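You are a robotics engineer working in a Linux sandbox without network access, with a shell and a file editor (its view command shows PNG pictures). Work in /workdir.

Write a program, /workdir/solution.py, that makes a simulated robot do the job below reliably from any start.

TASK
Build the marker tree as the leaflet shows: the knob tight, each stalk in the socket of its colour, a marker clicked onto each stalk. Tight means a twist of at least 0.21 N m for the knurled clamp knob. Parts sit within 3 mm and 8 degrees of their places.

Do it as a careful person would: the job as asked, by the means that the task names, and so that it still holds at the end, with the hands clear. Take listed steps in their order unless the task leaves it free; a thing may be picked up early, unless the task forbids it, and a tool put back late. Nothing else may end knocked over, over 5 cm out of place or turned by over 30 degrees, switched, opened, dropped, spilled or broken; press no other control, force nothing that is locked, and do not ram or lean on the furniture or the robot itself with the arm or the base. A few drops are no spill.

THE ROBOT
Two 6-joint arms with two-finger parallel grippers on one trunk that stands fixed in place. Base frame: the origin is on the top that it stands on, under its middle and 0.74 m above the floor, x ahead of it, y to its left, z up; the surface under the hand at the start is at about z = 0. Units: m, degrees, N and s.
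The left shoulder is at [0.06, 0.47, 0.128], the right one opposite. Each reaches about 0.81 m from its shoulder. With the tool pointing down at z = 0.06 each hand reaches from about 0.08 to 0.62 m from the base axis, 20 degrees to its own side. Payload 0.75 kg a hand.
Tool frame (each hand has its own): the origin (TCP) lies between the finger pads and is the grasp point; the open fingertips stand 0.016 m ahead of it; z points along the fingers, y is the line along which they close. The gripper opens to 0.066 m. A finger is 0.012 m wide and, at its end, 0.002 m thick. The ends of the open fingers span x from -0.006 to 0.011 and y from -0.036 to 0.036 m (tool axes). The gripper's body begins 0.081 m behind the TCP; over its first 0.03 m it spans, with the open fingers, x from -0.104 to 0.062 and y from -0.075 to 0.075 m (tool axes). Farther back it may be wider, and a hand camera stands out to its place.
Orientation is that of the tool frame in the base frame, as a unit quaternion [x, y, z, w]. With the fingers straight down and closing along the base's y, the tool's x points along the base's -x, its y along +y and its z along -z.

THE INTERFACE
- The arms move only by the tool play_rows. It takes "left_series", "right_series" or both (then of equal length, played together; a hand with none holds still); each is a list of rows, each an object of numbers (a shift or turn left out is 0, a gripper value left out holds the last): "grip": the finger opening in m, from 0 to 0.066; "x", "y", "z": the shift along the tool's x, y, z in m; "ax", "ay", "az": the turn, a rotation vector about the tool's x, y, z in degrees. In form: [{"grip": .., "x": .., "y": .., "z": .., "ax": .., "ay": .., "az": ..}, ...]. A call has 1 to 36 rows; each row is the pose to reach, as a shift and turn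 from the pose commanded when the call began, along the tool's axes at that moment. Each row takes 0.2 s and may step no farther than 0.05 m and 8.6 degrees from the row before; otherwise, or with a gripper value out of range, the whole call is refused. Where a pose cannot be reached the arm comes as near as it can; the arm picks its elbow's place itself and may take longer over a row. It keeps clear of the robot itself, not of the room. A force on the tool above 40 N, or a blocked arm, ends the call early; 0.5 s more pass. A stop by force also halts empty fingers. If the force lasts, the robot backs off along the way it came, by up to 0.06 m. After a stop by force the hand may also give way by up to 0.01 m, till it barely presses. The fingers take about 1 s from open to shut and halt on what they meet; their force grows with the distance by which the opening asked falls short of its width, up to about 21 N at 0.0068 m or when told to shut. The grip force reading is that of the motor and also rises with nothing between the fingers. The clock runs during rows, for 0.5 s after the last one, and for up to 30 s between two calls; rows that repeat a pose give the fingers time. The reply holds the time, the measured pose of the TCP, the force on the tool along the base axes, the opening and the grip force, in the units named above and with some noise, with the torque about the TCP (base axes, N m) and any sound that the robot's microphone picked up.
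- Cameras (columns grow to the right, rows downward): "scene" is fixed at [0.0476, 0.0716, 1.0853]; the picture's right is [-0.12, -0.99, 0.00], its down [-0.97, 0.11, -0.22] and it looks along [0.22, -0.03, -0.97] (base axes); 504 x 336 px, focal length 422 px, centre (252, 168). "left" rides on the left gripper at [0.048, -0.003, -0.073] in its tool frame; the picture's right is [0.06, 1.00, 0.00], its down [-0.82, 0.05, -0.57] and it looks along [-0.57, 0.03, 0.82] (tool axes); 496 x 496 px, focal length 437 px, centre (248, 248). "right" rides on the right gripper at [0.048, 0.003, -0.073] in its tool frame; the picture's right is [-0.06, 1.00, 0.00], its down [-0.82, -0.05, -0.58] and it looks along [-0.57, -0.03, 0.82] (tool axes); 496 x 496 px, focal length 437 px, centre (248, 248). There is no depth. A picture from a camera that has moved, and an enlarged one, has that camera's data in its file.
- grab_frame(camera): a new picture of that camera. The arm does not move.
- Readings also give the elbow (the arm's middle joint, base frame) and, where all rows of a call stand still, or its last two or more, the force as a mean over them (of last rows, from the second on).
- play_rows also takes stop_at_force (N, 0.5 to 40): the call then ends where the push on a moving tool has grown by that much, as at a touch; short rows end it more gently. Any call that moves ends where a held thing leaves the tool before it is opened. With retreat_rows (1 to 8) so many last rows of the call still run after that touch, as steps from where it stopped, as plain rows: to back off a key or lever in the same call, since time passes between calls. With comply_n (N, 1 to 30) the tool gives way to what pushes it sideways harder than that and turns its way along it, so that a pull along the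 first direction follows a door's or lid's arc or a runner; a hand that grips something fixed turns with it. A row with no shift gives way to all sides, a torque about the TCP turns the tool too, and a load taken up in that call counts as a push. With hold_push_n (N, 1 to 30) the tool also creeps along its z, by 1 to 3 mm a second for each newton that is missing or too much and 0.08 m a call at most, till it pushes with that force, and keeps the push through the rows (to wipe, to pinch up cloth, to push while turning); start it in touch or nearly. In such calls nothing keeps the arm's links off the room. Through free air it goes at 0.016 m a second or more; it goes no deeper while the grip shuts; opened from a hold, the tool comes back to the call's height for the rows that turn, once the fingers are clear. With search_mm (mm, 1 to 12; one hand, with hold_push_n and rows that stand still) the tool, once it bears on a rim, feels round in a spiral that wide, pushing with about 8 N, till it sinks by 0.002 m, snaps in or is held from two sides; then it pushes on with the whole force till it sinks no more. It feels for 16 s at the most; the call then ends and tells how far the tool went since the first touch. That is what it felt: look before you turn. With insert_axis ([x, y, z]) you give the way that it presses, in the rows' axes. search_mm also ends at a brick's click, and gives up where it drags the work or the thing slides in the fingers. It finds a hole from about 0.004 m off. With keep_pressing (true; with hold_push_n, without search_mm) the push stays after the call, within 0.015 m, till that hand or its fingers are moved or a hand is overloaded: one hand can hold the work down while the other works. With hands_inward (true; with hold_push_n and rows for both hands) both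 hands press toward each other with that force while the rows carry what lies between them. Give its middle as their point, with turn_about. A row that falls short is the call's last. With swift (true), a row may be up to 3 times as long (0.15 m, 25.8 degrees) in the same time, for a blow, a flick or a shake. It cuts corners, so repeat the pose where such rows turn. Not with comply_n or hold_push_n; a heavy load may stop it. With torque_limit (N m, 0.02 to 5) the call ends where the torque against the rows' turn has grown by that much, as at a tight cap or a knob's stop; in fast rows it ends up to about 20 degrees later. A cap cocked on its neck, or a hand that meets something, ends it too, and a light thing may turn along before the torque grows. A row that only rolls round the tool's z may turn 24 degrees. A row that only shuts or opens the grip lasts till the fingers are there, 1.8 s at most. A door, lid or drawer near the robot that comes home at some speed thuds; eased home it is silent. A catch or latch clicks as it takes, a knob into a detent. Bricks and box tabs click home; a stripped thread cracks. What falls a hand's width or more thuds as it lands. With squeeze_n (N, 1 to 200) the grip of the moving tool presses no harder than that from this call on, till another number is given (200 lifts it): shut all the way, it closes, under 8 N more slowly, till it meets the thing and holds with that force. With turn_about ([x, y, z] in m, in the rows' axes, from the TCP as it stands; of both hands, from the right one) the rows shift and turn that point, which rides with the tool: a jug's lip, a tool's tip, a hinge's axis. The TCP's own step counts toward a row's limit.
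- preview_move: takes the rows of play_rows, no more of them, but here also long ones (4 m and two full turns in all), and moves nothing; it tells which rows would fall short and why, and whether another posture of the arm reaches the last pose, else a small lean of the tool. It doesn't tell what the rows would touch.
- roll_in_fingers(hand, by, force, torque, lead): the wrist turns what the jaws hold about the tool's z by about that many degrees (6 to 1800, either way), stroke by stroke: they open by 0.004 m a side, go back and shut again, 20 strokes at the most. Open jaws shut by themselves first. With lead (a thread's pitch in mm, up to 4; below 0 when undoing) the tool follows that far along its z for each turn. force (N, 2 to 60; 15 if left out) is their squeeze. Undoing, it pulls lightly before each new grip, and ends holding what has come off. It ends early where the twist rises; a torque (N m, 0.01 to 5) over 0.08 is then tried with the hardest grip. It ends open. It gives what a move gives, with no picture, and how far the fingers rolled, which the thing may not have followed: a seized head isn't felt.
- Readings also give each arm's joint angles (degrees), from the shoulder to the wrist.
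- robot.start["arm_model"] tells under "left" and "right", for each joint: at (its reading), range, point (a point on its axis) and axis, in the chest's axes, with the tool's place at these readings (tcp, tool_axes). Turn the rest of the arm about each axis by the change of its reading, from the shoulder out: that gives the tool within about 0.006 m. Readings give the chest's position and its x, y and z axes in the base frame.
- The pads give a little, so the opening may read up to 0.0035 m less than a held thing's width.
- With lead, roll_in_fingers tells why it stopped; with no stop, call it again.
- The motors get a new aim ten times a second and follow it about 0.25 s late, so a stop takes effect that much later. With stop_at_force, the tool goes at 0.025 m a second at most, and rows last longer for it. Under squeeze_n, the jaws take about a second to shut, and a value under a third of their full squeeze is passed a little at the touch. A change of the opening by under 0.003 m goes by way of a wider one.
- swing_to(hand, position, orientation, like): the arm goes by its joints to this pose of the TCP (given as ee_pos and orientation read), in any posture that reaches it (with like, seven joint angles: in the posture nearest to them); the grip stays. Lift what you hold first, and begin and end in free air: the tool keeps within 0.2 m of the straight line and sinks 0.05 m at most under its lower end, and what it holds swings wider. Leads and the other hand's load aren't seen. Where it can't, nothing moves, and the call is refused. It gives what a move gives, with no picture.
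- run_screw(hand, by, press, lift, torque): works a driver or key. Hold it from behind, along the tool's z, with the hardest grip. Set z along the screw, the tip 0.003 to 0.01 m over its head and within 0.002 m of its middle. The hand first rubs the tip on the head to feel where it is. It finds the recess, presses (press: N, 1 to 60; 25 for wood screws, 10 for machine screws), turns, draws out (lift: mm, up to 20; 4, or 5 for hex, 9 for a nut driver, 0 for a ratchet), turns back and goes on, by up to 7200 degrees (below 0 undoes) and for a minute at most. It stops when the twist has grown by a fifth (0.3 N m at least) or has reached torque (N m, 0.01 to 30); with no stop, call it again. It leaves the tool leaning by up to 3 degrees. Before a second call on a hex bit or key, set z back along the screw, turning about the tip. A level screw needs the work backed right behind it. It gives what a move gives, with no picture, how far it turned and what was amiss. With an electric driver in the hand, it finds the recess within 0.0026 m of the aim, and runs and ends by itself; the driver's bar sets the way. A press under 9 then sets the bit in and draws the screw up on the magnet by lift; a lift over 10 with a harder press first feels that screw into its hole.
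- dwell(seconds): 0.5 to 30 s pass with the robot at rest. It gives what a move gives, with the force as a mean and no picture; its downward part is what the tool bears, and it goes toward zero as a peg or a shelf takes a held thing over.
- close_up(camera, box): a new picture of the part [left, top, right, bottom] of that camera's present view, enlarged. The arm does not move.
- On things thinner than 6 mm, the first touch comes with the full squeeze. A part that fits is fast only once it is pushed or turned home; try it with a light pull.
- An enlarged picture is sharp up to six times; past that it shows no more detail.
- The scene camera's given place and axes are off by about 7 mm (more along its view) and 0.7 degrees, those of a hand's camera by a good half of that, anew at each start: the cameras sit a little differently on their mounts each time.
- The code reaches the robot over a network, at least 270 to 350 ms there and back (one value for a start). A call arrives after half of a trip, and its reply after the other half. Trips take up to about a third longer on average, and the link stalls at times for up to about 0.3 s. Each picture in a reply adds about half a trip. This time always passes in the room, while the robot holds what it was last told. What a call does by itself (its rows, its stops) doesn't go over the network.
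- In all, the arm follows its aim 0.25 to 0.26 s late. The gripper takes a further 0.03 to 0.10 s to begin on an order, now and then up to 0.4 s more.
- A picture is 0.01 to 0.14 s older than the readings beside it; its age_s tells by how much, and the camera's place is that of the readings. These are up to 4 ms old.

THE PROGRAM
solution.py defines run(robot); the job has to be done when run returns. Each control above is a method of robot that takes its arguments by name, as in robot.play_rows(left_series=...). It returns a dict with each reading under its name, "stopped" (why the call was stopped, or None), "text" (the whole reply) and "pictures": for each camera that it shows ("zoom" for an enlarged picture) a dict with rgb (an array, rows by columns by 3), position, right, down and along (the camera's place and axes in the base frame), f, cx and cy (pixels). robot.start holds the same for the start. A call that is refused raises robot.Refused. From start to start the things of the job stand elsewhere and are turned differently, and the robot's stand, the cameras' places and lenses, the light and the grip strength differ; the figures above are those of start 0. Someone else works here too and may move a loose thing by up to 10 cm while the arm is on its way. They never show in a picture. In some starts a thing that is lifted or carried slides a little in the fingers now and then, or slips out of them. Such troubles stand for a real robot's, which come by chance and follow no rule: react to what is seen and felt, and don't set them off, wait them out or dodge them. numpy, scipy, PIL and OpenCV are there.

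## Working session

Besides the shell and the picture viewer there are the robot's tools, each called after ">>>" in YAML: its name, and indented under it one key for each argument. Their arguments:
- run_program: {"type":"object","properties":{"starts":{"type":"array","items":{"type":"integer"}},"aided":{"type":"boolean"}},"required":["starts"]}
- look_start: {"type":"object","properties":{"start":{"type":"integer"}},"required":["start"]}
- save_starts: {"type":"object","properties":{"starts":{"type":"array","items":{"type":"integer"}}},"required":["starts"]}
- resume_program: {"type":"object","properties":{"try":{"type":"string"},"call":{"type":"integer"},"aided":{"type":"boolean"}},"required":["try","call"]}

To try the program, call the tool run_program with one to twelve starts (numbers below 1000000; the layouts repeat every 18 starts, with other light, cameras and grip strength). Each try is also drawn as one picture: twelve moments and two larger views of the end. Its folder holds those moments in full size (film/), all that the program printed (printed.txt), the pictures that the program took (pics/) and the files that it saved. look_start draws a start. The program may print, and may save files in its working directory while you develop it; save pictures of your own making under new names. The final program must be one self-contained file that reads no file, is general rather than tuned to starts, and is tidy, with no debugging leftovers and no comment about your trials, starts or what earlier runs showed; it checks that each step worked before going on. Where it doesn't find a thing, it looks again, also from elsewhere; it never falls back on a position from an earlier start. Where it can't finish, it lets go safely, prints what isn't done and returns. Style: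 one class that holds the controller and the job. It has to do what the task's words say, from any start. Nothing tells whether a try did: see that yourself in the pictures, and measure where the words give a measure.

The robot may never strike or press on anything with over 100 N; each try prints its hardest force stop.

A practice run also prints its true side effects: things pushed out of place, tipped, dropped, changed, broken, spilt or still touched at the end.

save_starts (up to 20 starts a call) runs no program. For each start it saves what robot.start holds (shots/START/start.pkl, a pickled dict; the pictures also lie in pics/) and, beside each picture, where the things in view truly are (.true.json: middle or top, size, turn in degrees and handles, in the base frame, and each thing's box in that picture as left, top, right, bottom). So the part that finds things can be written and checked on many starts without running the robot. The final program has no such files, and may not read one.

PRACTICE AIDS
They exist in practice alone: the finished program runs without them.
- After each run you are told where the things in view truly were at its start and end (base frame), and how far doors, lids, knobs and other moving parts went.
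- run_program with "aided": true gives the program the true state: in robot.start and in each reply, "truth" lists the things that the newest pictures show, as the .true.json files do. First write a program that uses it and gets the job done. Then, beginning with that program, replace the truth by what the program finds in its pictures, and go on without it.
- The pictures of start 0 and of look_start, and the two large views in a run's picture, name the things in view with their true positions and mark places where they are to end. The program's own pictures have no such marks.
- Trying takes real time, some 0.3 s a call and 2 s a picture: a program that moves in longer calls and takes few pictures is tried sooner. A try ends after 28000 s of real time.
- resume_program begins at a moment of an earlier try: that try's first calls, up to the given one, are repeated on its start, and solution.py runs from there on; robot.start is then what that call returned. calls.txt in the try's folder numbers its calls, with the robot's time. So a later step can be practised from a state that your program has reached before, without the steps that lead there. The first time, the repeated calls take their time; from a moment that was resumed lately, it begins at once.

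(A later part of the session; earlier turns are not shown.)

```bash
cd /workdir; cat src/p3.py src/p4.py | head -c 29000
```

```text
    # --------------------------------------------------------------------------------------- moving

    def ask(self, control, **arguments):
        try:
            reply = getattr(self.robot, control)(**arguments)
        except self.robot.Refused as refusal:
            for arm in self.arms.values():
                arm.aim = None
            raise Failed(f"a call was refused: {refusal}") from refusal
        if "left_ee_pos" in reply:
            self.read(reply)
        self.caught |= "snap" in str(reply.get("heard"))
        return reply

    def aim_for(self, side, joints, heading):
        """The joint angles to ask for, so that sag and friction leave the arm at these when it comes from heading."""
        load = weight_torques(linkage(side, joints))
        sag, friction = self.arms[side].lag + (SAG + SAG_PER_NM * load, FRICTION + FRICTION_PER_NM * abs(load))
        return joints - sag + heading * friction

    def regain_aim(self, side):
        """Gives the arm a known aim where it stands, since rows are counted from the aim."""
        arm = self.arms[side]
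        arm.aim, arm.heading = self.aim_for(side, arm.joints, 0), 0
        pose = linkage(side, arm.aim).tool
        self.ask("swing_to", hand=side, position=(pose[:3, 3] / 1000).tolist(),
                 orientation=Rotation.from_matrix(pose[:3, :3]).as_quat().tolist())

    def play(self, side, aims, **options):
        """Plays rows through these joint aims; False if a torque limit ended them."""
        arm = self.arms[side]
        for first in range(0, len(aims), 36):
            batch = aims[first:first + 36]
            rows = rows_between(linkage(side, arm.aim).tool, [linkage(side, aim).tool for aim in batch])
            stopped = self.ask("play_rows", **{side + "_series": rows}, **options)["stopped"]
            arm.aim = None if stopped else batch[-1]
            if stopped and "torque grew" in stopped:
                return False
            if stopped:
                raise Failed("the arm was " + stopped)
        return True

    def aims_along(self, side, waypoints, pace):
        """Aims that lead from here through joint waypoints, and the way each joint moves last."""
        aims, start, heading = [], self.arms[side].joints, np.zeros(6)
        for end in waypoints:
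            travel, before = end - start, heading
            heading = np.where(abs(travel) > 0.02, np.sign(travel), heading)
            chains = [linkage(side, start + share * travel) for share in (0, 0.5, 1)]
            count = int(max(max(norm(point_speeds(chain.twists, chain.tool[:3, 3]) @ travel) / pace,
                                norm(np.degrees(chain.twists[3:]) @ travel) / 7) for chain in chains)) + 1
            aims += [self.aim_for(side, start + travel * i / count, heading)
                     for i in range(int((heading == before).all()), count + 1)]
            start = end
        return aims, heading

    def follow(self, side, waypoints, pace=40, free=True, ease=True):
        """Moves through joint waypoints by at most pace a row, and learns from how a free move ends.

        With ease, the aim ends in the middle of the joints' friction; without, ready to go on the same way."""
        arm, goal = self.arms[side], waypoints[-1]
        if arm.aim is None:
            self.regain_aim(side)
        aims, heading = self.aims_along(side, waypoints, pace)
        unwinding = list(np.linspace(arm.aim, aims[0], int(max(abs(aims[0] - arm.aim)) / 2.5) + 2)[1:-1])
        self.play(side, unwinding + aims + (aims[-1:] * 2 + [self.aim_for(side, goal, 0)] if ease else []))
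        arm.heading = 0 if ease else heading
        if free:
            miss = np.clip(arm.joints - goal, -0.5, 0.5) * abs(heading)
            arm.lag += 0.2 * np.array([miss, -miss * heading])

    def readings_for(self, side, pose):
        """The joint readings at which the TCP truly has this pose; None out of reach."""
        joints = joints_for(side, pose @ inv(self.belief.frames[side].local))
        if joints is None:
            return None
        joints = joints - self.joint_errors(side, joints)
        return joints if (joints > LOWEST).all() and (joints < HIGHEST).all() else None

    def line_to(self, side, pose, spacing=8):
        start = self.place(side)
        motion = between(start, pose)
        count = int(norm(motion[:3]) / spacing) + 1
        waypoints = [self.readings_for(side, start @ pose_of(motion * (i + 1) / count)) for i in range(count)]
        if any(joints is None for joints in waypoints):
            raise Failed("a straight move leads out of reach")
        return waypoints

    def glide(self, side, pose, pace=12, free=True, ease=True):
        self.follow(side, self.line_to(side, pose, max(pace - 1, 4)), pace, free, ease)

    def nudge(self, side, travel, rows=1):
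        """Moves the aim on by these joint angles, and across the friction of the joints that turn back."""
        arm = self.arms[side]
        heading = np.where(travel != 0, np.sign(travel), arm.heading)
        start = arm.aim + 0.8 * (self.aim_for(side, arm.joints, heading) - self.aim_for(side, arm.joints, arm.heading))
        arm.heading = heading
        self.play(side, [start + travel * (i + 1) / rows for i in range(rows)])

    def is_held_up(self, side):
        """Whether the aim has run farther ahead of the hand than the joints' friction accounts for."""
        arm = self.arms[side]
        return norm(between(linkage(side, arm.aim).tool, linkage(side, self.aim_for(side, arm.joints, arm.heading)).tool)[:3]) > 11

    def steer(self, side, pose, point=(0, 0, 0)):
        """One short move that brings a point of the tool towards its place at this pose.

        The wrist moves most finely and does most; joints that would move very little or turn back stay out of it."""
        arm, now = self.arms[side], self.place(side)
        motion, scale = apart(now, pose, point), np.array([0.1, 0.1, 0.4, 0.6, 0.6, 0.6])
        slopes = motions(self.true_chain(side, arm.joints), carry(now, point)) / scale[:, None]
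        used = np.ones(6, bool)
        for least in (0.5, 1, 0):
            equations = np.vstack([slopes * used, np.eye(6) / 4])
            travel = np.linalg.lstsq(equations, np.r_[motion / scale, np.zeros(6)], rcond=None)[0]
            used &= abs(travel) >= least * np.array([0.15, 0.1, 0.15, 0.04, 0.04, 0.3]) * (1 + (travel * arm.heading < 0))
        self.nudge(side, 0.9 * travel * used, int(norm(motion[:3]) / 2.5) + 1)

    def advance(self, side, motion, pace=2.5):
        """Moves the aim on by a shift of the tool along the base's axes."""
        chain = self.true_chain(side, self.arms[side].joints)
        travel = np.linalg.solve(motions(chain, chain.tool[:3, 3]), np.r_[motion, 0, 0, 0])
        self.nudge(side, travel * (abs(travel) > 0.01 * norm(motion)), int(norm(motion) / pace) + 1)

    def roll(self, side, angle, pace=23, hold=0, **options):
        """Rolls the hand about its own axis, clockwise when it points down; False if a torque limit ended it."""
        arm, count = self.arms[side], int(abs(angle) / pace) + 1
        travel = -SIDES[side] * angle * np.eye(6)[5]
        aims = [arm.aim + travel * min(i + 1, count) / count for i in range(count + hold)]
        through = self.play(side, aims, **options)
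        if not through:
            self.regain_aim(side)
        return through

    def back_off(self, side, motion):
        """Moves the hand along this shift, or as much of it as is within reach."""
        for share in (1, 0.6, 0.3):
            pose = shift(*share * motion) @ self.place(side)
            joints = self.readings_for(side, pose)
            if joints is not None and joints[2] > 12:
                return self.glide(side, pose, free=False)

    def set_fingers(self, side, opening):
        self.ask("play_rows", **{side + "_series": [{"grip": opening / 1000}] * 2})

    # ------------------------------------------------------------------------------------- planning

    def obstacles(self, side, without=None, other_joints=PARKED):
        """Rows of (point, radius) over everything that this arm must not touch."""
        skins = [carry(self.place(name), skin) for name, skin in SKINS.items()
                 if self.known(name) and name not in (without, self.arms[side].held)]
        points = np.vstack(skins + [FIXTURES])
        share = np.linspace(0, 0.7, 30)[:, None]
        pole = np.hstack([80 * Z + share * (self.place("scene")[:3, 3] - 80 * Z), 24 + 70 * share])
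        limbs = limb_points(linkage(other_side(side), other_joints), 6)
        return np.vstack([np.c_[points, np.ones(len(points))], pole, np.c_[limbs, np.linspace(50, 130, len(limbs))]])

    def clearance(self, side, joints, hand, obstacles, load=None):
        """The least distance of hand, forearm and load (its pose in the hand) from the table and the obstacles."""
        chain = self.true_chain(side, joints)
        tool, limbs = chain.tool @ self.belief.frames[side].local, limb_points(chain, 3)
        near = obstacles[norm(obstacles[:, :3] - carry(tool, (0, 0, -70)), axis=1) < 210 + obstacles[:, 3]]
        checks = [(tool, hand, near), (tool, HAND_BODY[:-1], np.c_[limbs, np.full(len(limbs), 28)]),
                  (chain.links[3], FOREARM, obstacles[obstacles[:, 2] > 160])]
        if load is not None:
            checks.append((tool @ load, MODELS[self.arms[side].held], near))
        heights = [carry(tool, solid.corners)[:, 2].min() - near[:, 2].min(initial=0) for solid in hand]
        gaps = [min(heights[:len(HAND_BODY)]), 3 * min(heights) + 12]
        for pose, solids, spheres in checks:
            local = carry(inv(pose), spheres[:, :3])
            gaps += [np.min(gap(solid, local) - spheres[:, 3], initial=99) for solid in solids]
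        return min(gaps)

    def strain(self, side, pose, hand, obstacles, room=3.5):
        """How awkward a pose of the TCP is; infinite if it is out of reach or touches something."""
        joints = self.readings_for(side, pose)
        if joints is None or joints[2] < 24 or joints[4] < 16 or max(abs(joints[3::2])) > 160:
            return np.inf
        spare = self.clearance(side, joints, hand, obstacles) - room
        if spare < 0:
            return np.inf
        return (max(0, 1 - spare / 15) ** 2 * 3 + max(0, 3 - joints[2] / 20) ** 2 + max(0, 3 - joints[4] / 15) ** 2
                + (joints[3] / 60) ** 2 + (joints[5] / 150) ** 2)

    def blind(self):
        """Whether something tall may stand where nothing is believed to be."""
        return not all(self.known(name) for name in ("foot", *self.seated_on("rack")))

    def travel(self, side, goal):
        """Takes the arm to these joint readings, as low as the things on the way allow."""
        arm = self.arms[side]
        hand = HAND_BODY + finger_room(arm.opening)
        obstacles = self.obstacles(side, other_joints=self.arms[other_side(side)].joints)
        load = self.belief.frames[arm.held].local if arm.held else None
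        start = arm.joints

        def raised(joints, angle):
            return np.r_[joints[0], max(joints[1] - angle, -80), joints[2:]]

        def room(joints):
            return self.clearance(side, joints, hand, obstacles, load)

        def tightest(route):
            least = np.inf
            for begin, end in zip([start] + route, route):
                count = int(max(abs(end - begin) / (2, 2, 2, 5, 5, 5))) + 1
                for joints in np.linspace(begin, end, count + 1)[1:]:
                    allowed = min([20] + [near + max(abs(joints - rest)[:3]) / 2 - 2 for rest, near in ends])
                    least = min(least, room(joints) - allowed)
                    if least < -25:
                        return least
            return least

        ends = [(start, room(start)), (goal, room(goal))]
        heights = [linkage(side, joints).tool[2, 3] for joints in (start, goal)]
        routes = [] if self.blind() else [[goal]]
        for detour in ([], [np.r_[(start[0] + goal[0]) / 2, PARKED[1:]]], [READY]):
            for level in (260, 330, 430) if self.blind() else (60, 110, 170, 240, 330, 430):
                first, last = (raised(joints, np.degrees(max(level - height, 0) / reach_of(side, joints)))
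                               for joints, height in zip((start, goal), heights))
                routes.append([first, *detour, last, goal])
        tried = []
        for route in routes:
            tried.append((tightest(route), route))
            if tried[-1][0] >= 0:
                break
        margin, route = max(tried, key=lambda entry: entry[0])
        if margin < -12:
            raise Failed("there is no clear way for the arm")
        self.follow(side, route)

    def go_to(self, side, pose):
        joints = self.readings_for(side, pose)
        if joints is None:
            raise Failed("a pose is out of reach")
        self.travel(side, joints)

    def park(self, side):
        if max(abs(self.arms[side].joints - PARKED)) > 5:
            self.travel(side, PARKED)

    def viewpoint(self, side, target, distance, wish):
        """A free pose from which the hand's camera sees a point, as near to the wished attitude as may be."""
        hand, obstacles = HAND_BODY + finger_room(FULL_OPENING), self.obstacles(side)
        mount = camera_mount(side)
        sight = carry(mount, distance * unit(Z - 0.17 * Y))
        tall = {name: (self.place(name), MODELS[name]) for name in ("leaflet", *SOCKETS) if self.known(name)}
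        best = (np.inf, None)
        for heading, tilt in itertools.product(range(0, 360, 20), (-20, 0, 20, 40)):
            pose = shift(*target) @ pointing_down(heading, tilt) @ shift(*-sight)
            cost = (norm(between(wish, pose)[3:]) / 25) ** 2
            if cost < best[0]:
                eye = (pose @ mount)[:3, 3]
                hidden = cast(tall, eye, unit(target - eye)[None]).depth[0] < distance - 25
                best = min(best, (cost + 30 * hidden + self.strain(side, pose, hand, obstacles, 25), pose),
                           key=lambda entry: entry[0])
        return best[1]

    def plan(self, name, goals, upright=False):
        """The easiest way to take a part and bring it to one of the goals, given as (cost, pose)."""
        hand = HAND_BODY + finger_room(opening_for(name))
        best, here = SimpleNamespace(cost=np.inf, name=name), self.place(name)
        for side in SIDES:
            around, ahead = self.obstacles(side), self.obstacles(side, name)
            for extra, grips in grip_choices(name, here, upright):
                if extra < best.cost:
                    cost, grip = cheapest((self.strain(side, here @ grip, hand, around), grip) for grip in grips)
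                    if extra + cost < best.cost:
                        cost += extra + self.best_goal(side, grip, goals, hand, ahead)[0]
                        if cost < best.cost:
                            best = SimpleNamespace(cost=cost, name=name, side=side, grip=grip)
        return best

    def best_goal(self, side, grip, goals, hand, obstacles, room=3.5):
        def reachable(goal):
            return self.readings_for(side, shift(z=HOVER) @ goal @ grip) is not None

        return cheapest((extra + self.strain(side, shift(z=4) @ goal @ grip, hand, obstacles, room), goal)
                        for extra, goal in goals if extra < np.inf and reachable(goal))

    # -------------------------------------------------------------------------------------- looking

    def picture(self, camera):
        picture = self.ask("grab_frame", camera=camera)["pictures"][camera]
        if camera in SIDES:
            self.read_camera(camera, picture)
            self.loosen(camera)
        return prepare(picture["rgb"], picture["f"], (picture["cx"], picture["cy"]), camera_frame(camera))

    def enlarged(self, camera, point, size):
        """An enlarged picture of so many pixels round a point."""
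        lens = self.lenses[camera]
        middle = project(lens, self.place(camera_frame(camera)), point)
        corner = np.clip(middle - size / 2, 0, lens.size - size).astype(int).tolist()
        picture = self.ask("close_up", camera=camera, box=corner + [edge + size for edge in corner])["pictures"]["zoom"]
        return prepare(picture["rgb"], picture["f"], (picture["cx"], picture["cy"]), camera_frame(camera))

    def overview(self):
        """The scene camera's whole view, three times enlarged, pieced together from nine tiles."""
        plain = self.ask("grab_frame", camera="scene")["pictures"]["scene"]
        height, width = plain["rgb"].shape[:2]
        whole = cv2.resize(plain["rgb"], None, fx=3, fy=3).astype(np.float32)
        for row, column in itertools.product(range(3), repeat=2):
            area = [column * width // 3, row * height // 3, (column + 1) * width // 3, (row + 1) * height // 3]
            tile = self.ask("close_up", camera="scene", box=area)["pictures"]["zoom"]["rgb"]
            part = whole[3 * area[1]:3 * area[3], 3 * area[0]:3 * area[2]]
            part[:] = cv2.resize(tile, part.shape[1::-1]) * (part.mean((0, 1)) / tile.mean((0, 1)))
        self.table_view = prepare(whole, 3 * plain["f"], (3 * plain["cx"], 3 * plain["cy"]), "scene")
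        return self.table_view

    def look(self, side):
        """Takes a picture with a hand's camera and fits all that is known to it."""
        view, arm = self.picture(side), self.arms[side]
        if not arm.held and arm.opening > 30 and self.see(view, side):
            arm.fingers_seen = True
        for name in SEARCH_ORDER[1:]:
            if self.known(name) and not self.is_held(name) and self.see(view, name) is False and self.is_loose(name):
                self.anchor(name, self.place(name), MISLAID)
                self.see(view, name)
        return view

    def look_at(self, side, target, distance, swerve=0, lean=0):
        """Looks at a point, from the arm's own side or so far round from it; None if the camera cannot get there."""
        heading = np.degrees(np.arctan2(target[1] - 470 * SIDES[side], target[0] - 60))
        pose = self.viewpoint(side, np.array(target, float), distance, pointing_down(heading + swerve, lean))
        if pose is None:
            return None
        self.park(other_side(side))
        self.go_to(side, pose)
        if not self.arms[side].held and self.arms[side].opening < FULL_OPENING - 5:
            self.set_fingers(side, FULL_OPENING)
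        return self.look(side)

    def nearer_first(self, point):
        return sorted(SIDES, key=lambda side: (bool(self.arms[side].held), -SIDES[side] * point[1]))

    def missing(self):
        return [name for name in PARTS if not self.known(name)]

    def find_missing(self, view):
        for name in SEARCH_ORDER:
            if not self.known(name) and (name not in self.seats or self.seats[name][0] == "rack"):
                if not self.find(view, name) and name in MARKERS:
                    break

    def search_views(self):
        """Pictures round where the missing parts were last seen, from the scene camera, and all over the table."""
        spots = [self.last_seen[name] for name in self.missing() if name in self.last_seen and not self.blind()]
        for swerve, spot in itertools.product((0, 70, -70), spots):
            yield self.look_at(self.nearer_first(spot)[0], (*spot[:2], 10), 320, swerve, 20)
        for side in SIDES:
            self.park(side)
        yield self.overview()
        for swerve, side in itertools.product((0, 80, -80), SIDES):
            for x, y in SWEEP:
                yield self.look_at(side, (x, y * SIDES[side], 0), 420 if self.blind() else 330, swerve, 20)

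    def locate(self, *names):
        """Makes sure that one of these parts is known, by a search for all that are missing."""
        if not any(map(self.known, names)):
            for view in filter(None, self.search_views()):
                self.find_missing(view)
                if not self.missing():
                    break
        if not any(map(self.known, names)):
            raise Failed(f"{label(names[0])} is nowhere to be seen")

    def survey(self):
        """Finds the things, and learns the errors of each arm and camera from several looks at them."""
        for side, arm in self.arms.items():
            self.follow(side, [np.r_[arm.joints[0], arm.joints[1] - 20, arm.joints[2:]], PARKED])
        self.find_missing(self.overview())
        self.locate("foot")
        for side in ("right", "left"):
            foot, own = self.place("foot")[:3, 3] + 30 * Z, (260, 270 * SIDES[side], 0)
            for target, distance, swerve in ((foot, 330, 0), (foot, 250, 65), (foot, 250, -65), (own, 330, 0)):
                view = self.look_at(side, target, 420 if self.blind() else distance, swerve)
                if view:
                    self.find_missing(view)
        for name in self.missing()[:1]:
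            self.locate(name)

    def measure_boss(self, side, swerve):
        """Turns the believed foot to its square boss, by the directions of the edges in an enlarged picture."""
        view = self.look_at(side, carry(self.place("foot"), BOSS_TOP * Z), 150, swerve, 20)
        if not view:
            return False
        self.insist(view, "foot")
        foot = self.place("foot")
        view = self.enlarged(side, carry(foot, BOSS_TOP * Z), 124)
        eye = inv(foot) @ self.place(view.camera)
        x, y = np.meshgrid(*[np.arange(-9, 9.1, 0.2)] * 2)
        points = np.dstack([x, y, np.full_like(x, BOSS_TOP - 0.4)])
        down, right = np.gradient(cv2.GaussianBlur(sample(view.tone, project(view, eye, points))[..., 0], (0, 0), 1.5))
        stud = rod(5, BOSS_TOP - 1, STUD_TOP + 1, "metal")
        clear = np.isinf(pierce(stud, eye[:3, 3], unit(points.reshape(-1, 3) - eye[:3, 3]))[0])
        slopes = (right + 1j * down)[clear.reshape(x.shape) & (np.hypot(x, y) < 8)]
        vote = (slopes ** 4 / (abs(slopes) ** 2 + 1e-12)).sum() / (abs(slopes) ** 2).sum()
        if abs(vote) > 0.3:
            self.spin("foot", np.degrees(np.angle(vote)) / 4)
        return abs(vote) > 0.3

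    def track(self, view, name):
        """Fits a body and what is joined to it, allowing for a slide in the fingers or a small push.

        Returns the share of their edges that the picture bears out; None if they are out of sight."""
        root = self.root(name)
        counts = {other: self.edges(view, other).bounding.sum() for other in MODELS if self.known(other) and self.root(other) == root}
        largest = sorted(counts, key=counts.get, reverse=True)
        shown = [other for other in largest if counts[other] >= 14 and (other in largest[:4] or other == name)]
        if not shown:
            return None

        def fitted():
            for other in shown:
                self.see(view, other)
            return np.average([self.support(view, other) for other in shown], weights=[counts[other] for other in shown])

        before = copy.deepcopy(self.belief)
        share = fitted()
        if share < (0.85 if len(shown) == 1 else 0.72):
            steady, self.belief = self.belief, before
            if self.is_held(name):
                self.unsettle(name, (3, 0.3, 4, 1, 10, 1), self.pad(self.belief.frames[name].parent, name))
            else:
                self.unsettle(root, (5, 5, 0, 0, 0, 4))
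            if (loose := fitted()) > share + 0.1:
                return loose
            self.belief = steady
        return share

    def shows(self, view, name, needed=LEAST_SUPPORT):
        """Whether a fitted body is borne out by a picture; None if too little of it is in sight."""
        return bool(self.support(view, name) > needed) if self.edges(view, name).bounding.sum() >= 20 else None

    def insist(self, view, name):
        """Fails, with the belief put right as far as this picture allows, unless a body is where it was."""
        share, root = self.track(view, name), self.root(name)
        if share is None:
            return
        if share < (LEAST_SUPPORT if root == name else 0.35):
            self.mirages.append(self.place(root)[:3, 3])
            self.forget(root)
            self.find_missing(view)
        elif root == name:
            if name in (*MARKERS, *SOCKETS) and share < 0.85 and self.find(view, name, share + 0.08, self.place(name)):
                raise Failed(f"{label(name)} rests otherwise than it seemed")
            return
        elif name not in (*MARKERS, *SOCKETS) or self.shows(view, name, 0.3) is not False:
            return
        elif root == "rack" or name not in self.seats:
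            self.forget(name)
        raise Failed(f"{label(name)} is not where it was")

    def find_in_fingers(self, view, side):
        """Looks for a held part that has swung far round the pads or, if a stalk, slid down to its shaft."""
        name, before = self.arms[side].held, self.belief
        pad, pose, guesses = self.pad(side, name), self.place(name), []
        slides = range(0, int(STALK_LENGTHS[name]) - 30, 5) if name in SOCKETS else (0,)
        for slide, swing in itertools.product(slides, range(-48, 49, 8)):
            guess = pad @ turn(Y, swing) @ inv(pad) @ pose @ shift(z=-slide)
            edges = outline(view, self.place(view.camera), {**self.bodies(view), name: (guess, MODELS[name])}, name)
            if edges.bounding.sum() >= 20:
                guesses.append((best_shifts(view, edges, 8)[0][0] * likeness(view, edges), guess))
        best = (LEAST_SUPPORT, before)
        for _, guess in sorted(guesses, key=lambda entry: -entry[0])[:5]:
            self.belief = copy.deepcopy(before)
            self.anchor(name, guess, (3, 0.6, 4, 1.5, 5, 1.5), side, pad)
            self.see(view, name)
            best = max(best, (self.support(view, name), self.belief), key=lambda entry: entry[0])
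        self.belief = best[1]

    def confirm(self, side, name=None):
        """Fits the held part and a body to a new picture."""
        view, held = self.picture(side), self.arms[side].held
        if held and not self.holds(side):
            raise Failed(f"{label(held)} has left the fingers")
        if held and (self.track(view, held) or 0) < 0.4:
            self.find_in_fingers(view, side)
        if name:
            self.insist(view, name)
```

```bash
cd /workdir; cat src/p3.py src/p4.py | tail -c +29001; cat src/p5.py
```

```text
    # ------------------------------------------------------------------------------------- handling

    def pad(self, side, name):
        """The frame between the fingers at which they hold this part."""
        return self.place(side) @ shift(GRIPS[name].pad[0], 0, GRIPS[name].pad[1])

    def holds(self, side):
        return bool(self.arms[side].held) and self.arms[side].opening > 3

    def grasp(self, plan):
        """Closes the fingers on a part, looking at it again and again on the way."""
        name, side, arm = plan.name, plan.side, self.arms[plan.side]
        hand = HAND_BODY + finger_room(opening_for(name))

        def tool(back=0):
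            return self.place(name) @ plan.grip @ shift(z=-back)

        self.park(other_side(side))
        self.allow_play(name)
        for swerve in (0, 60, -60):
            if not arm.fingers_seen:
                self.look_at(side, self.place(name)[:3, 3], 300, swerve)
        obstacles = self.obstacles(side)
        self.go_to(side, tool(next((back for back in (100, 70) if self.strain(side, tool(back), hand, obstacles) < np.inf), 45)))
        self.set_fingers(side, opening_for(name))
        self.confirm(side, name)
        self.go_to(side, tool(30))
        self.confirm(side, name)
        if self.clearance(side, self.line_to(side, tool())[-1], hand, self.obstacles(side)) < 0:
            raise Failed(f"there is no room for the hand at {label(name)}")
        self.glide(side, tool(5), ease=False)
        self.confirm(side, name)
        for _ in range(3):
            if max(abs(between(self.place(side), tool())[:3])) > 1.2 and not self.is_held_up(side):
                self.steer(side, tool())
        self.set_fingers(side, 0)
        if abs(arm.opening + 1.5 - GRIPS[name].width) > 4:
            raise Failed(f"the fingers missed {label(name)}")

    def take(self, plan):
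        name, side = plan.name, plan.side
        self.grasp(plan)
        tool, pose = self.place(side), self.place(name)
        aside = (inv(tool) @ pose @ plan.grip)[1, 3]
        self.arms[side].held, self.caught = name, False
        self.seats.pop(name, None)
        self.fallen.discard(name)
        self.anchor(name, shift(*-aside * tool[:3, 1]) @ pose, (1.2, 0.4, 1.2, 1.2, 2.5, 1.2), side, self.pad(side, name))
        self.glide(side, shift(z=28) @ tool, 6, False)
        self.confirm(side)

    def choose_goal(self, side, goals):
        """The easiest goal for the held part, as it lies in the fingers; None if there is none."""
        name = self.arms[side].held
        hand = HAND_BODY + finger_room(opening_for(name) - 6)
        cost, goal = self.best_goal(side, inv(self.belief.frames[name].local), goals, hand, self.obstacles(side), 0.5)
        return goal if cost < np.inf else None

    def over_seat(self, name, parent, seat):
        return between(self.place(parent) @ seat, self.place(name))

    def line_up(self, side, parent, seat, clear, entry):
        """Brings the held part down over its seat in steps that shrink, each making up for the error of the last.

        Returns False if something holds it up on the way."""
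        name = self.arms[side].held

        def tool(height):
            return self.place(parent) @ shift(z=height) @ seat @ inv(self.belief.frames[name].local)

        self.park(other_side(side))
        self.go_to(side, tool(min(clear + 45, HOVER)))
        self.confirm(side, parent)
        self.glide(side, tool(clear + 14), ease=False)
        self.confirm(side, parent)
        for count in range(12):
            miss = apart(self.place(parent) @ seat, self.place(name))
            height = miss[2] - entry
            if height < 3.5 and norm(miss[:2]) < 0.9 or height < 0.5 or self.caught or self.is_held_up(side):
                break
            lower = entry + max(2, height - 8, 0.45 * height)
            self.steer(side, tool(min(lower, miss[2])), self.belief.frames[name].local[:3, 3])
            if count == 1:
                self.confirm(side, parent)
        return not self.is_held_up(side)

    def lower(self, side, parent, seat, push):
        """Lowers the held part until it clicks, or is held up so that the aim runs ahead of it by push."""
        name, ahead = self.arms[side].held, 0
        height = apart(self.place(parent) @ seat, self.place(name))[2]
        while ahead < push and height > -3 and not self.caught:
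            stride, before = np.clip(height - 2, 3.5, 5), height
            self.advance(side, -stride * Z)
            height = apart(self.place(parent) @ seat, self.place(name))[2]
            ahead += stride - (before - height)

    def let_go(self, side):
        """Opens the fingers and draws back; where the part is has to be seen anew."""
        arm = self.arms[side]
        if arm.held:
            self.forget(arm.held)
            if not self.holds(side):
                self.fallen.add(arm.held)
        arm.held, self.caught = None, False
        self.set_fingers(side, min(arm.opening + 15, FULL_OPENING))
        self.back_off(side, -45 * self.place(side)[:3, 2])

    def set_down(self, side, goals):
        """Puts the held part on the table, at one of the goals."""
        name, goal = self.arms[side].held, self.choose_goal(side, goals)
        if goal is None:
            raise Failed(f"there is no place to put {label(name)} down")
        if self.line_up(side, None, goal, 0, 3):
            self.lower(side, None, goal, 6)
        pose = self.place(name)
        self.let_go(side)
        self.anchor(name, shift(*pose[:2, 3] - goal[:2, 3]) @ goal, (3, 3, 0.3, 0.1, 0.1, 3))
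        self.confirm(side, name)

    def insert(self, side, step, seat):
        """Brings the held part onto its seat, and fails, still holding it, if it does not go home."""
        name = self.arms[side].held
        x, y, angle = RETRY_SHIFTS[len(self.jams)]
        self.allow_play(step.parent)
        if self.line_up(side, step.parent, shift(x, y) @ seat @ turn(Z, angle), step.clear, step.entry):
            self.lower(side, step.parent, seat, step.push)
        elif not self.caught:
            raise Failed(f"{label(name)} is held up on its way down")
        self.allow_play(step.parent)
        if step is KNOB_STEP:
            self.start_thread(side)
        elif not self.caught:
            self.confirm(side)
            miss = apart(self.place(step.parent) @ seat, self.place(name))
            self.caught = norm(miss[:2]) < 1.5 and -1.5 < miss[2] < 2.5 if name in MARKERS else miss[2] < 4
        if not self.caught:
            raise Failed(f"{label(name)} did not go home")

    def allow_play(self, name):
        if name in SOCKETS:
            self.unsettle(name, PLAY, self.place(name))

    def check_seat(self, side, name, step, seat, highest):
        """Sees whether a part that was let go is on its seat, and records it if so."""
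        def seen_in(view):
            self.anchor(name, self.place(step.parent) @ seat, (0.5, 0.5, 4, lean, lean, 2), step.parent)
            if view and self.track(view, name) and self.shows(view, name):
                return True
            del self.belief.frames[name]

        lean = 2 if name in ("cross", *SOCKETS) else 0.5
        middle = carry(self.place(step.parent) @ seat, SKINS[name].mean(0))
        self.seats.pop(name, None)
        if not (seen_in(self.picture(side)) or any(seen_in(self.look_at(side, middle, 200, swerve, 10)) for swerve in (0, 70, -70))):
            self.fallen.add(name)
            raise Failed(f"{label(name)} is not on its seat")
        miss = self.over_seat(name, step.parent, seat)
        if miss[2] > highest or norm(miss[3:5]) > 6:
            raise Failed(f"{label(name)} sits too high or askew")
        self.fallen.discard(name)
        self.seats[name] = step.parent, self.belief.frames[name].local

    # ------------------------------------------------------------------------------------- the knob

    def free_roll(self, side):
        """The least and the greatest roll that the hand is free to make from here."""
        obstacles = self.obstacles(side)

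        def free(angle):
            joints = self.arms[side].joints - SIDES[side] * angle * np.eye(6)[5]
            return abs(joints[5]) < 155 and self.clearance(side, joints, HAND_BODY, obstacles) > 8

        return [max(itertools.takewhile(free, range(way, 32 * way, way)), key=abs, default=0) for way in (-10, 10)]

    def start_thread(self, side):
        """Turns the knob onto the stud, and tries with a light pull whether the thread has caught it."""
        self.caught = True
        self.roll(side, min(self.free_roll(side)[1], 120), 12, torque_limit=0.15)
        self.regain_aim(side)
        height = self.place(side)[2, 3]
        self.advance(side, 7 * Z)
        self.caught = self.place(side)[2, 3] - height < 2.5
        self.regain_aim(side)
        self.unsettle("foot", (2, 2, 0, 0, 0, 2))

    def twist(self, side):
        """The torque with which the wrist turns the hand, friction included."""
        return np.dot(self.reply[side + "_ft_torque"], -self.place(side)[:3, 2])

    def turn_home(self, side, span, friction):
        """Twists on in small steps until the knob resists firmly or the fingers keep slipping; returns the peak twist."""
        twists = []
        for _ in range(int(span / 4)):
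            self.roll(side, 4, 2.1, 2)
            twists.append(self.twist(side) - friction)
            firm = sum(twist > 0.1 for twist in twists)
            if sum(twist > FIRM_TWIST for twist in twists) > 1 or firm > 12 or len(twists) > 12 and not firm:
                break
        return np.mean(sorted(twists)[-2:])

    def tighten(self):
        """Runs the knob down stroke by stroke, and twists it tight."""
        self.locate("knob")
        plan = self.plan("knob", [(0, self.place("knob"))], True)
        if plan.cost == np.inf:
            raise Failed("no hand can get at the knob")
        side, frictions, snug, twist = plan.side, [], False, 0
        self.grasp(plan)
        span = np.ptp(self.free_roll(side))
        for _ in range(int(2400 / max(span, 60)) + 5):
            self.set_fingers(side, GRIPS["knob"].width + 12)
            self.roll(side, self.free_roll(side)[0], hold=2)
            frictions.append(-self.twist(side))
            self.set_fingers(side, 0)
            if snug:
                twist = self.turn_home(side, span, max(np.median(frictions), 0.08) + 0.03)
                snug = twist > 0.1
            else:
                self.advance(side, -THREAD_PITCH * span / 360 * Z)
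                snug = not self.roll(side, span, 12, torque_limit=0.15)
            if twist > LEAST_TWIST:
                break
        self.let_go(side)
        self.unsettle("foot", (3, 3, 0, 0, 0, 4))
        self.check_seat(side, "knob", KNOB_STEP, KNOB_STEP.seat, KNOB_STEP.entry)
        if twist <= LEAST_TWIST or self.over_seat("knob", "cross", KNOB_STEP.seat)[2] > 2:
            raise Failed("the knob is not tight on the washer")
        self.tight = True
        print(f"The knob holds a twist of {twist:.2f} N m.")
```

```bash
cd /workdir; cat src/p6.py src/p9.py; cat dev/tail.py dev/jall.py dev/ed.py dev/sum.sh
```

```text
    # ------------------------------------------------------------------------------------ the steps

    def is_done(self, step):
        return self.tight if step is TIGHT_STEP else any(name in step.parts for name in self.seated_on(step.parent))

    def to_do(self):
        return [step for step in STEPS if not self.is_done(step)]

    def spare(self, step):
        """The parts that could serve for a step."""
        return [name for name in step.parts if name not in MARKERS or name not in self.seats]

    def goals(self, step):
        """The poses that a step's part may take, each with its cost; one at which it jammed costs more."""
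        seats = zip(self.turn_costs, spun(step.seat, 90)) if step is CROSS_STEP else ((0, seat) for seat in spun(step.seat))
        return [(cost + 2 * sum(abs(between(seat, jam)[5]) < 40 for jam in self.jams), self.place(step.parent) @ seat)
                for cost, seat in seats]

    def plan_step(self, step, goals):
        plans = [self.plan(name, goals, step is KNOB_STEP) for name in self.spare(step) if self.known(name)]
        return min(plans, key=lambda plan: plan.cost, default=None)

    def pretend(self, step, name, quarter):
        """Takes a step as done with this part, and the cross as standing at this quarter turn."""
        self.seats[name] = step.parent, step.seat @ turn(Z, 90 * quarter)
        self.anchor(name, self.place(step.parent) @ self.seats[name][1], SEATED, step.parent)

    def rehearse(self, quarter):
        """Goes through the remaining steps in mind; a list of (step, plan)."""
        plans = []
        with self.imagining():
            for step in self.to_do():
                if step.parts and self.known(step.parent):
                    seats = [step.seat @ turn(Z, 90 * quarter)] if step is CROSS_STEP else spun(step.seat, 30)
                    plan = self.plan_step(step, [(0, self.place(step.parent) @ seat) for seat in seats])
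                    if plan:
                        plans.append((step, plan))
                        self.pretend(step, plan.name, quarter)
        return plans

    def could_mount(self, step, name, pose, quarter):
        """Whether a part at this pose could be mounted once the steps before its own are done."""
        with self.imagining():
            self.anchor(name, pose, ON_TABLE)
            for earlier in itertools.takewhile(lambda other: other is not step, self.to_do()):
                for part in [part for part in self.spare(earlier) if part != name][:1]:
                    self.pretend(earlier, part, quarter)
            return self.plan(name, self.goals(step), step is KNOB_STEP).cost < np.inf

    def free_spots(self, name):
        """Poses on bare table with room round them, those within easy reach of both arms first."""
        room = 125 if name in ("cross", *SOCKETS) else 55
        taken = self.obstacles("left", name)
        taken = taken[taken[:, 2] < 120]
        disc = np.array([(x, y, 0) for x in range(-30, 31, 6) for y in range(-30, 31, 6)])
        tone = self.table_view.tone
        for x, y in sorted(itertools.product(range(120, 441, 20), range(-340, 341, 20)),
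                           key=lambda spot: np.hypot(spot[0] - 60, abs(spot[1]) + 470) + 2 * max(200 - spot[0], 0)):
            patch = sample(tone, project(self.table_view, self.place("scene"), disc + (x, y, 0)))
            if (np.min(norm(taken[:, :2] - (x, y), axis=1) - taken[:, 3]) > room and np.ptp(patch, axis=0).max() < 0.15
                    and norm(self.place("foot")[:2, 3] - (x, y)) > room + 75):
                yield shift(x, y)

    @staticmethod
    def ways_to_rest(name, spot):
        """Lists of goals at a spot; within a list the part rests alike."""
        standing = [[(0, pose) for pose in spun(spot)]]
        lying = [[(1, spot @ rest)] for rest in resting_poses(name)[1::5 if name in SOCKETS else 2]]
        return lying if name in SOCKETS else standing + lying

    def relay(self, step, name, quarter):
        """Moves a part to a spot from which it can be mounted when its turn comes."""
        spots = []
        for spot in self.free_spots(name):
            if len(spots) < 12 and all(norm(spot - other) > 50 for other in spots):
                spots.append(spot)
        for ways in zip(*(self.ways_to_rest(name, spot) for spot in spots)):
            for goals in ways:
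                plan = self.plan(name, goals)
                if plan.cost < np.inf and self.could_mount(step, name, goals[0][1], quarter):
                    self.take(plan)
                    return self.set_down(plan.side, goals)
        raise Failed(f"no hand can bring {label(name)} to its seat")

    def put_aside(self, side):
        name = self.arms[side].held
        spots = sorted(self.free_spots(name), key=lambda spot: norm(spot[:2, 3] - (260, 250 * SIDES[side])))[:40:8]
        self.set_down(side, [goal for spot in spots for goals in self.ways_to_rest(name, spot) for goal in goals]
                      + [(9, pose) for spot in spots for pose in spun(spot)])

    def prepare_tree(self):
        """Chooses the turn of the cross that leaves the later steps easiest, and fetches markers that it would shut in."""
        sides = self.nearer_first(self.place("foot")[:3, 3])
        if not any(self.measure_boss(side, swerve) for swerve in (0, 50, -50) for side in sides):
            raise Failed("the square boss of the foot does not show")
        rehearsals = [self.rehearse(quarter) for quarter in range(4)]
        self.turn_costs = [sum(min(plan.cost, 25) for _, plan in plans[1:]) for plans in rehearsals]
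        quarter = np.argmin([sum(min(plan.cost, 25) for _, plan in plans) for plans in rehearsals])
        for step, plan in rehearsals[quarter]:
            if plan.name in MARKERS and plan.cost == np.inf and not any(map(self.holds, SIDES)):
                self.relay(step, plan.name, quarter)

    def fetch(self, step):
        self.locate(*self.spare(step))
        plan = self.plan_step(step, self.goals(step))
        if plan.cost == np.inf:
            self.relay(step, plan.name, 0)
            plan = self.plan_step(step, self.goals(step))
        if plan.cost == np.inf:
            raise Failed(f"no hand can bring {label(plan.name)} to its seat")
        self.take(plan)

    def mount(self, step):
        self.locate(step.parent)
        if step is CROSS_STEP and not self.turn_costs:
            self.prepare_tree()
        if not any(map(self.holds, SIDES)):
            self.fetch(step)
        side = next(filter(self.holds, SIDES))
        name, goal = self.arms[side].held, self.choose_goal(side, self.goals(step))
        askew = step is KNOB_STEP and angle_between(-self.place(name)[:3, 2], self.place(side)[:3, 2]) > 6
        if name not in step.parts or goal is None or askew or len(self.jams) >= len(RETRY_SHIFTS):
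            self.jams = []
            self.put_aside(side)
            raise Failed(f"{label(name)} has to be taken anew")
        seat = inv(self.place(step.parent)) @ goal
        try:
            self.insert(side, step, seat)
        except Failed:
            if not self.caught and (self.holds(side) or not self.known(step.parent)):
                self.jams.append(seat)
                raise
        highest = step.entry if step is KNOB_STEP else 2.5 if name not in MARKERS else np.inf if self.caught else -np.inf
        self.let_go(side)
        self.check_seat(side, name, step, seat, highest)

    def inspect(self):
        """Looks the tree over, and strikes off stalks and markers that are not on it."""
        self.locate("foot")
        top = self.place("foot")[:3, 3] + 110 * Z
        verdicts = {name: [] for name in (*MARKERS, *SOCKETS) if name in self.seats and self.seats[name][0] != "rack"}
        for side, swerve in itertools.product(self.nearer_first(top), (25, -25)):
            if not all(True in verdict for verdict in verdicts.values()) and (view := self.look_at(side, top, 300, swerve, 20)):
                self.insist(view, "foot")
                for name, verdict in verdicts.items():
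                    verdict.append(self.shows(view, name))
        for name, verdict in verdicts.items():
            if name in self.seats and True not in verdict and verdict.count(False) > 1:
                print(f"{label(name).capitalize()} is no longer on the tree.")
                for gone in (*self.seated_on(name), name):
                    self.seats.pop(gone)
                    self.fallen.add(gone)
                self.forget(name)

    def recover(self):
        """Brings the hands clear after a failure; a part that is still held stays in the fingers."""
        for side, arm in self.arms.items():
            if self.holds(side) and not self.caught:
                self.back_off(side, 40 * Z)
                self.confirm(side)
            elif max(abs(arm.joints - PARKED)) > 5:
                self.let_go(side)

    def next_step(self, tries):
        """The steps come in their order, but a stalk that gives trouble waits for the other stalks."""
        steps = self.to_do()
        if steps and steps[0] in STALK_STEPS:
            return min((step for step in steps if step in STALK_STEPS),
                       key=lambda step: (not self.is_held(step.parts[0]), tries[step.title] // 2))
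        return next(iter(steps), None)

    def build(self):
        tries, upset, inspected = Counter(), False, False
        while max(tries.values(), default=0) < TRIES and (self.to_do() or not inspected):
            step = self.next_step(tries)
            try:
                if upset:
                    self.recover()
                    if step in MARKER_STEPS and tries[step.title] % 2 == 0:
                        self.inspect()
                        step = self.next_step(tries)
                if step is TIGHT_STEP:
                    self.tighten()
                elif step:
                    self.mount(step)
                else:
                    self.inspect()
                upset, inspected, self.jams = False, step is None, []
            except Failed as trouble:
                title = step.title if step else "the last look"
                print(f"Trouble with {title}: {trouble}.")
                tries[title] += 1
                upset = True

    def withdraw(self):
        """Puts down what is still held and takes both hands away."""
        for side in SIDES:
            for action in (self.put_aside, self.let_go, self.park):
                try:
                    if self.arms[side].held or action == self.park:
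                        action(side)
                except Failed as trouble:
                    print(f"Trouble in withdrawing the {side} hand: {trouble}.")

    def run(self):
        try:
            self.survey()
        except Failed as trouble:
            print(f"Trouble with the first look round: {trouble}.")
        if self.known("foot"):
            self.build()
        self.withdraw()
        titles = [step.title for step in self.to_do()]
        print("Not done: " + "; ".join(titles) + "." if titles else "The marker tree is built.")


def run(robot):
    MarkerTreeJob(robot).run()

# ---- development wrapper
import base64, zlib, pickle, time, os, sys, traceback
np.set_printoptions(precision=1,suppress=True,linewidth=200)
class Dev(MarkerTreeJob):
    def __init__(s,robot):
        s.out=open('dev.txt','w');s.log=[('start',{},robot.start)];s.n=0;s.npic=0;s.moves=[];s.view=None;s.t0=time.time()
        if STATES:
            key=[k for k in STATES if k is None or abs(k-robot.start['t'])<.06][0];vars(s).update(pickle.loads(zlib.decompress(base64.b64decode(STATES[key]))));s.robot=robot;s.reply=robot.start
            if 'left_ee_pos' in robot.start: s.read(robot.start)
            s.table_view=None
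            if not hasattr(s,'lenses'): s.lenses={c:SimpleNamespace(focal=437,centre=np.array([248,248]),size=np.array([496,496])) for c in SIDES}
        else: super().__init__(robot)
    def say(s,*a): print('[%d t%.0f r%.0f]'%(s.n,s.reply['t'],time.time()-s.t0),*a,file=s.out,flush=True)
    def flush(s):
        if s.view is not None:
            v=s.view;s.view=None;k=2 if v.size[0]<600 else 1
            im=cv2.resize(np.clip(v.rgb,0,255).astype(np.uint8),None,fx=k,fy=k,interpolation=cv2.INTER_CUBIC).copy()
            for name in s.bodies(v):
                if name=='leaflet' and k==2: continue
                e=s.edges(v,name)
                if not len(e.pixels): continue
                m,f=find_edges(v,e,e.pixels,2.5)
                for a,ok,b in zip(e.pixels,f&(abs(m)<1.2),e.bounding):
                    cv2.circle(im,(int((a[0]*k-.5)*16),int((a[1]*k-.5)*16)),18,(0,255,0) if ok else (255,0,255) if b else (0,160,255),-1,cv2.LINE_AA,4)
            cv2.imwrite('o%03d.jpg'%v.n,im[...,::-1],[1,85])
    def ask(s,control,**kw):
        s.flush();r=super().ask(control,**kw);s.n+=1;s.log.append((control,kw,r))
        x=[l for l in r['text'].split('\n') if not l.startswith(('left_','right_','chest','t:','left joints','right joints'))]
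        if control not in('grab_frame','close_up') and (any(x) or r.get('stopped')): s.say(control,r.get('stopped') or '',' | '.join(x)[:400])
        return r
    def free_spots(s,n):
        if s.table_view is None: s.overview()
        return super().free_spots(n)
    def keep(s,v): v.n=s.n;s.view=v;return v
    def picture(s,c):
        v=s.keep(super().picture(c))
        if c in SIDES: v.state=s.state();pickle.dump(v.state,open('s%03d.pkl'%s.n,'wb'))
        return v
    def enlarged(s,*a): return s.keep(super().enlarged(*a))
    def overview(s): return s.keep(super().overview())
    def state(s): return copy.deepcopy({k:v for k,v in vars(s).items() if k not in('robot','out','log','n','npic','moves','view','t0','reply','table_view')})
    def mark(s,tag): s.say('MARK',tag);pickle.dump(s.state(),open('m_%s.pkl'%tag.replace(' ','_'),'wb'))
    def load(s,f): vars(s).update(pickle.load(open(f,'rb')));s.read(s.robot.start)
    def support(s,v,n): s.sup=super().support(v,n);return s.sup
    def fit(s,*a): s.chi=super().fit(*a);return s.chi
    def see(s,v,n,*a,**k):
        rel=lambda:(inv(s.place(v.camera))@s.place(n))
        s.sup=s.chi=-1;a0=rel();r=super().see(v,n,*a,**k)
        if r is not None: s.say('  see',v.camera[0],n,r,'sup %.2f chi %.0f'%(s.sup,s.chi),between(a0,rel()),s.place(n)[:3,3])
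        return r
    def find(s,v,n,*a):
        r=super().find(v,n,*a);s.say('  find',v.camera[0],n,r,*((s.place(n)[:3,3],'tilt %.0f'%angle_between(s.place(n)[:3,2],Z),'sup %.2f'%s.support(v,n)) if r else ()));return r
    def steer(s,side,pose,point=(0,0,0)):
        m=apart(s.place(side),pose,point);super().steer(side,pose,point);s.say('steer',m,'->',apart(s.place(side),pose,point))
    def follow(s,side,w,pace=40,free=True,ease=True):
        a=s.arms[side];q0=a.joints;lag=a.lag.copy();super().follow(side,w,pace,free,ease)
        s.moves.append((side,q0,w[-2] if len(w)>1 else q0,w[-1],a.joints,lag,free,pace))
        s.say('move',side[0],len(w),'q',w[-1],'err',np.array2string(a.joints-w[-1],precision=2),linkage(side,a.joints).tool[:3,3]-linkage(side,w[-1]).tool[:3,3])
    def tr(s,*names):
        s.say('TRUTH',*[f"{t['name'][-6:]} {np.array(t['centre'])*1000} y{t['yaw']} t{t['tilt']};" for t in s.reply.get('truth',[]) if not names or any(n in t['name'] for n in names)])
    def mount(s,step):
        s.say('STEP',step.title);s.mark('%03d'%s.n)
        try: super().mount(step)
        except Failed as e: s.say('FAIL',e);raise
    def tighten(s):
        s.say('STEP tighten');s.mark('%03d'%s.n)
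        try: super().tighten()
        except Failed as e: s.say('FAIL',e);raise
    def inspect(s): s.say('STEP inspect');s.mark('%03d'%s.n);super().inspect()
    def grasp(s,p):
        s.say('PLAN',p.name,p.side,'%.1f'%p.cost,'tilt %.0f'%angle_between(-p.grip[:3,2],Z),s.place(p.name)[:3,3]);super().grasp(p);s.say('GRASP open %.1f'%s.arms[p.side].opening,between(s.place(p.side),s.place(p.name)@p.grip))
    def rehearse(s,q):
        r=super().rehearse(q);s.say('REHEARSE',q,' '.join('%s:%.1f'%(p.name[:3],p.cost) for _,p in r));return r
    def line_up(s,side,parent,seat,*a):
        r=super().line_up(side,parent,seat,*a);s.say('LINED',r,apart(s.place(parent)@seat,s.place(s.arms[side].held)),'open %.1f'%s.arms[side].opening,'lead %.1f'%s.lead(side));return r
    def lead(s,side):
        a=s.arms[side];return norm(between(linkage(side,a.aim).tool,linkage(side,s.aim_for(side,a.joints,a.heading)).tool)[:3])
    def lower(s,side,parent,seat,*a):
        super().lower(side,parent,seat,*a);s.say('LOWERED',apart(s.place(parent)@seat,s.place(s.arms[side].held)),'open %.1f'%s.arms[side].opening,s.reply[side+'_force'])
    def advance(s,side,m,*a):
        p=s.place(side)[:3,3];super().advance(side,m,*a);s.say('advance',m[2],s.place(side)[:3,3]-p,s.reply[side+'_force'])
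    def roll(s,side,*a,**k):
        r=super().roll(side,*a,**k);s.say('roll',a,r,'q6 %.1f'%s.arms[side].joints[5],'twist %.2f'%s.twist(side),'open %.1f'%s.arms[side].opening,s.place(side)[:3,3]);return r
    def check_seat(s,side,name,step,seat,*a):
        try: super().check_seat(side,name,step,seat,*a)
        finally: s.say('SEAT',name,s.over_seat(name,step.parent,seat) if s.known(name) else None)
    def report(s):
        for side in SIDES: s.say(side,'offsets',s.belief.errors[s.slots[side+' offsets']],'sag',np.array2string(s.belief.errors[s.slots[side+' sag']],precision=2),'cam',s.belief.errors[s.slots[side+' camera']],'lag',np.array2string(s.arms[side].lag.ravel(),precision=2))
        s.say(*[f'{n}:{s.place(n)[:3,3]}' for n in MODELS if s.known(n)])
def run(robot):
    d=Dev(robot)
    try: job(d)
    except Exception: print(traceback.format_exc()[-1500:]);d.say(traceback.format_exc())
    finally:
        d.flush();d.report();pickle.dump(d.log,open('log.pkl','wb'));pickle.dump(d.moves,open('moves.pkl','wb'))
def job(d):
    d.run()
def rep(f,a,b,n=1):
    f='/workdir/src/'+f;s=open(f).read()
    assert s.count(a)==n,(s.count(a),a[:60])
    open(f,'w').write(s.replace(a,b))
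def between(f,a,b,new):
    f='/workdir/src/'+f;s=open(f).read()
    assert s.count(a)==1,(s.count(a),a[:60])
    i=s.index(a);k=s.index(b,i+len(a)) if b else len(s)
    open(f,'w').write(s[:i]+new+s[k:])
#!/bin/bash
# sum.sh RUN : short summary
cd /workdir/runs; for d in $1_start*/; do echo "== $d calls $(wc -l < $d/calls.txt) $(tail -1 $d/dev.txt | cut -d']' -f1)"; grep -E "FAIL|Traceback|passed its limit|left the tool|blocked" $d/dev.txt | cut -c1-110 | uniq -f3 | head -${2:-12}; done
```

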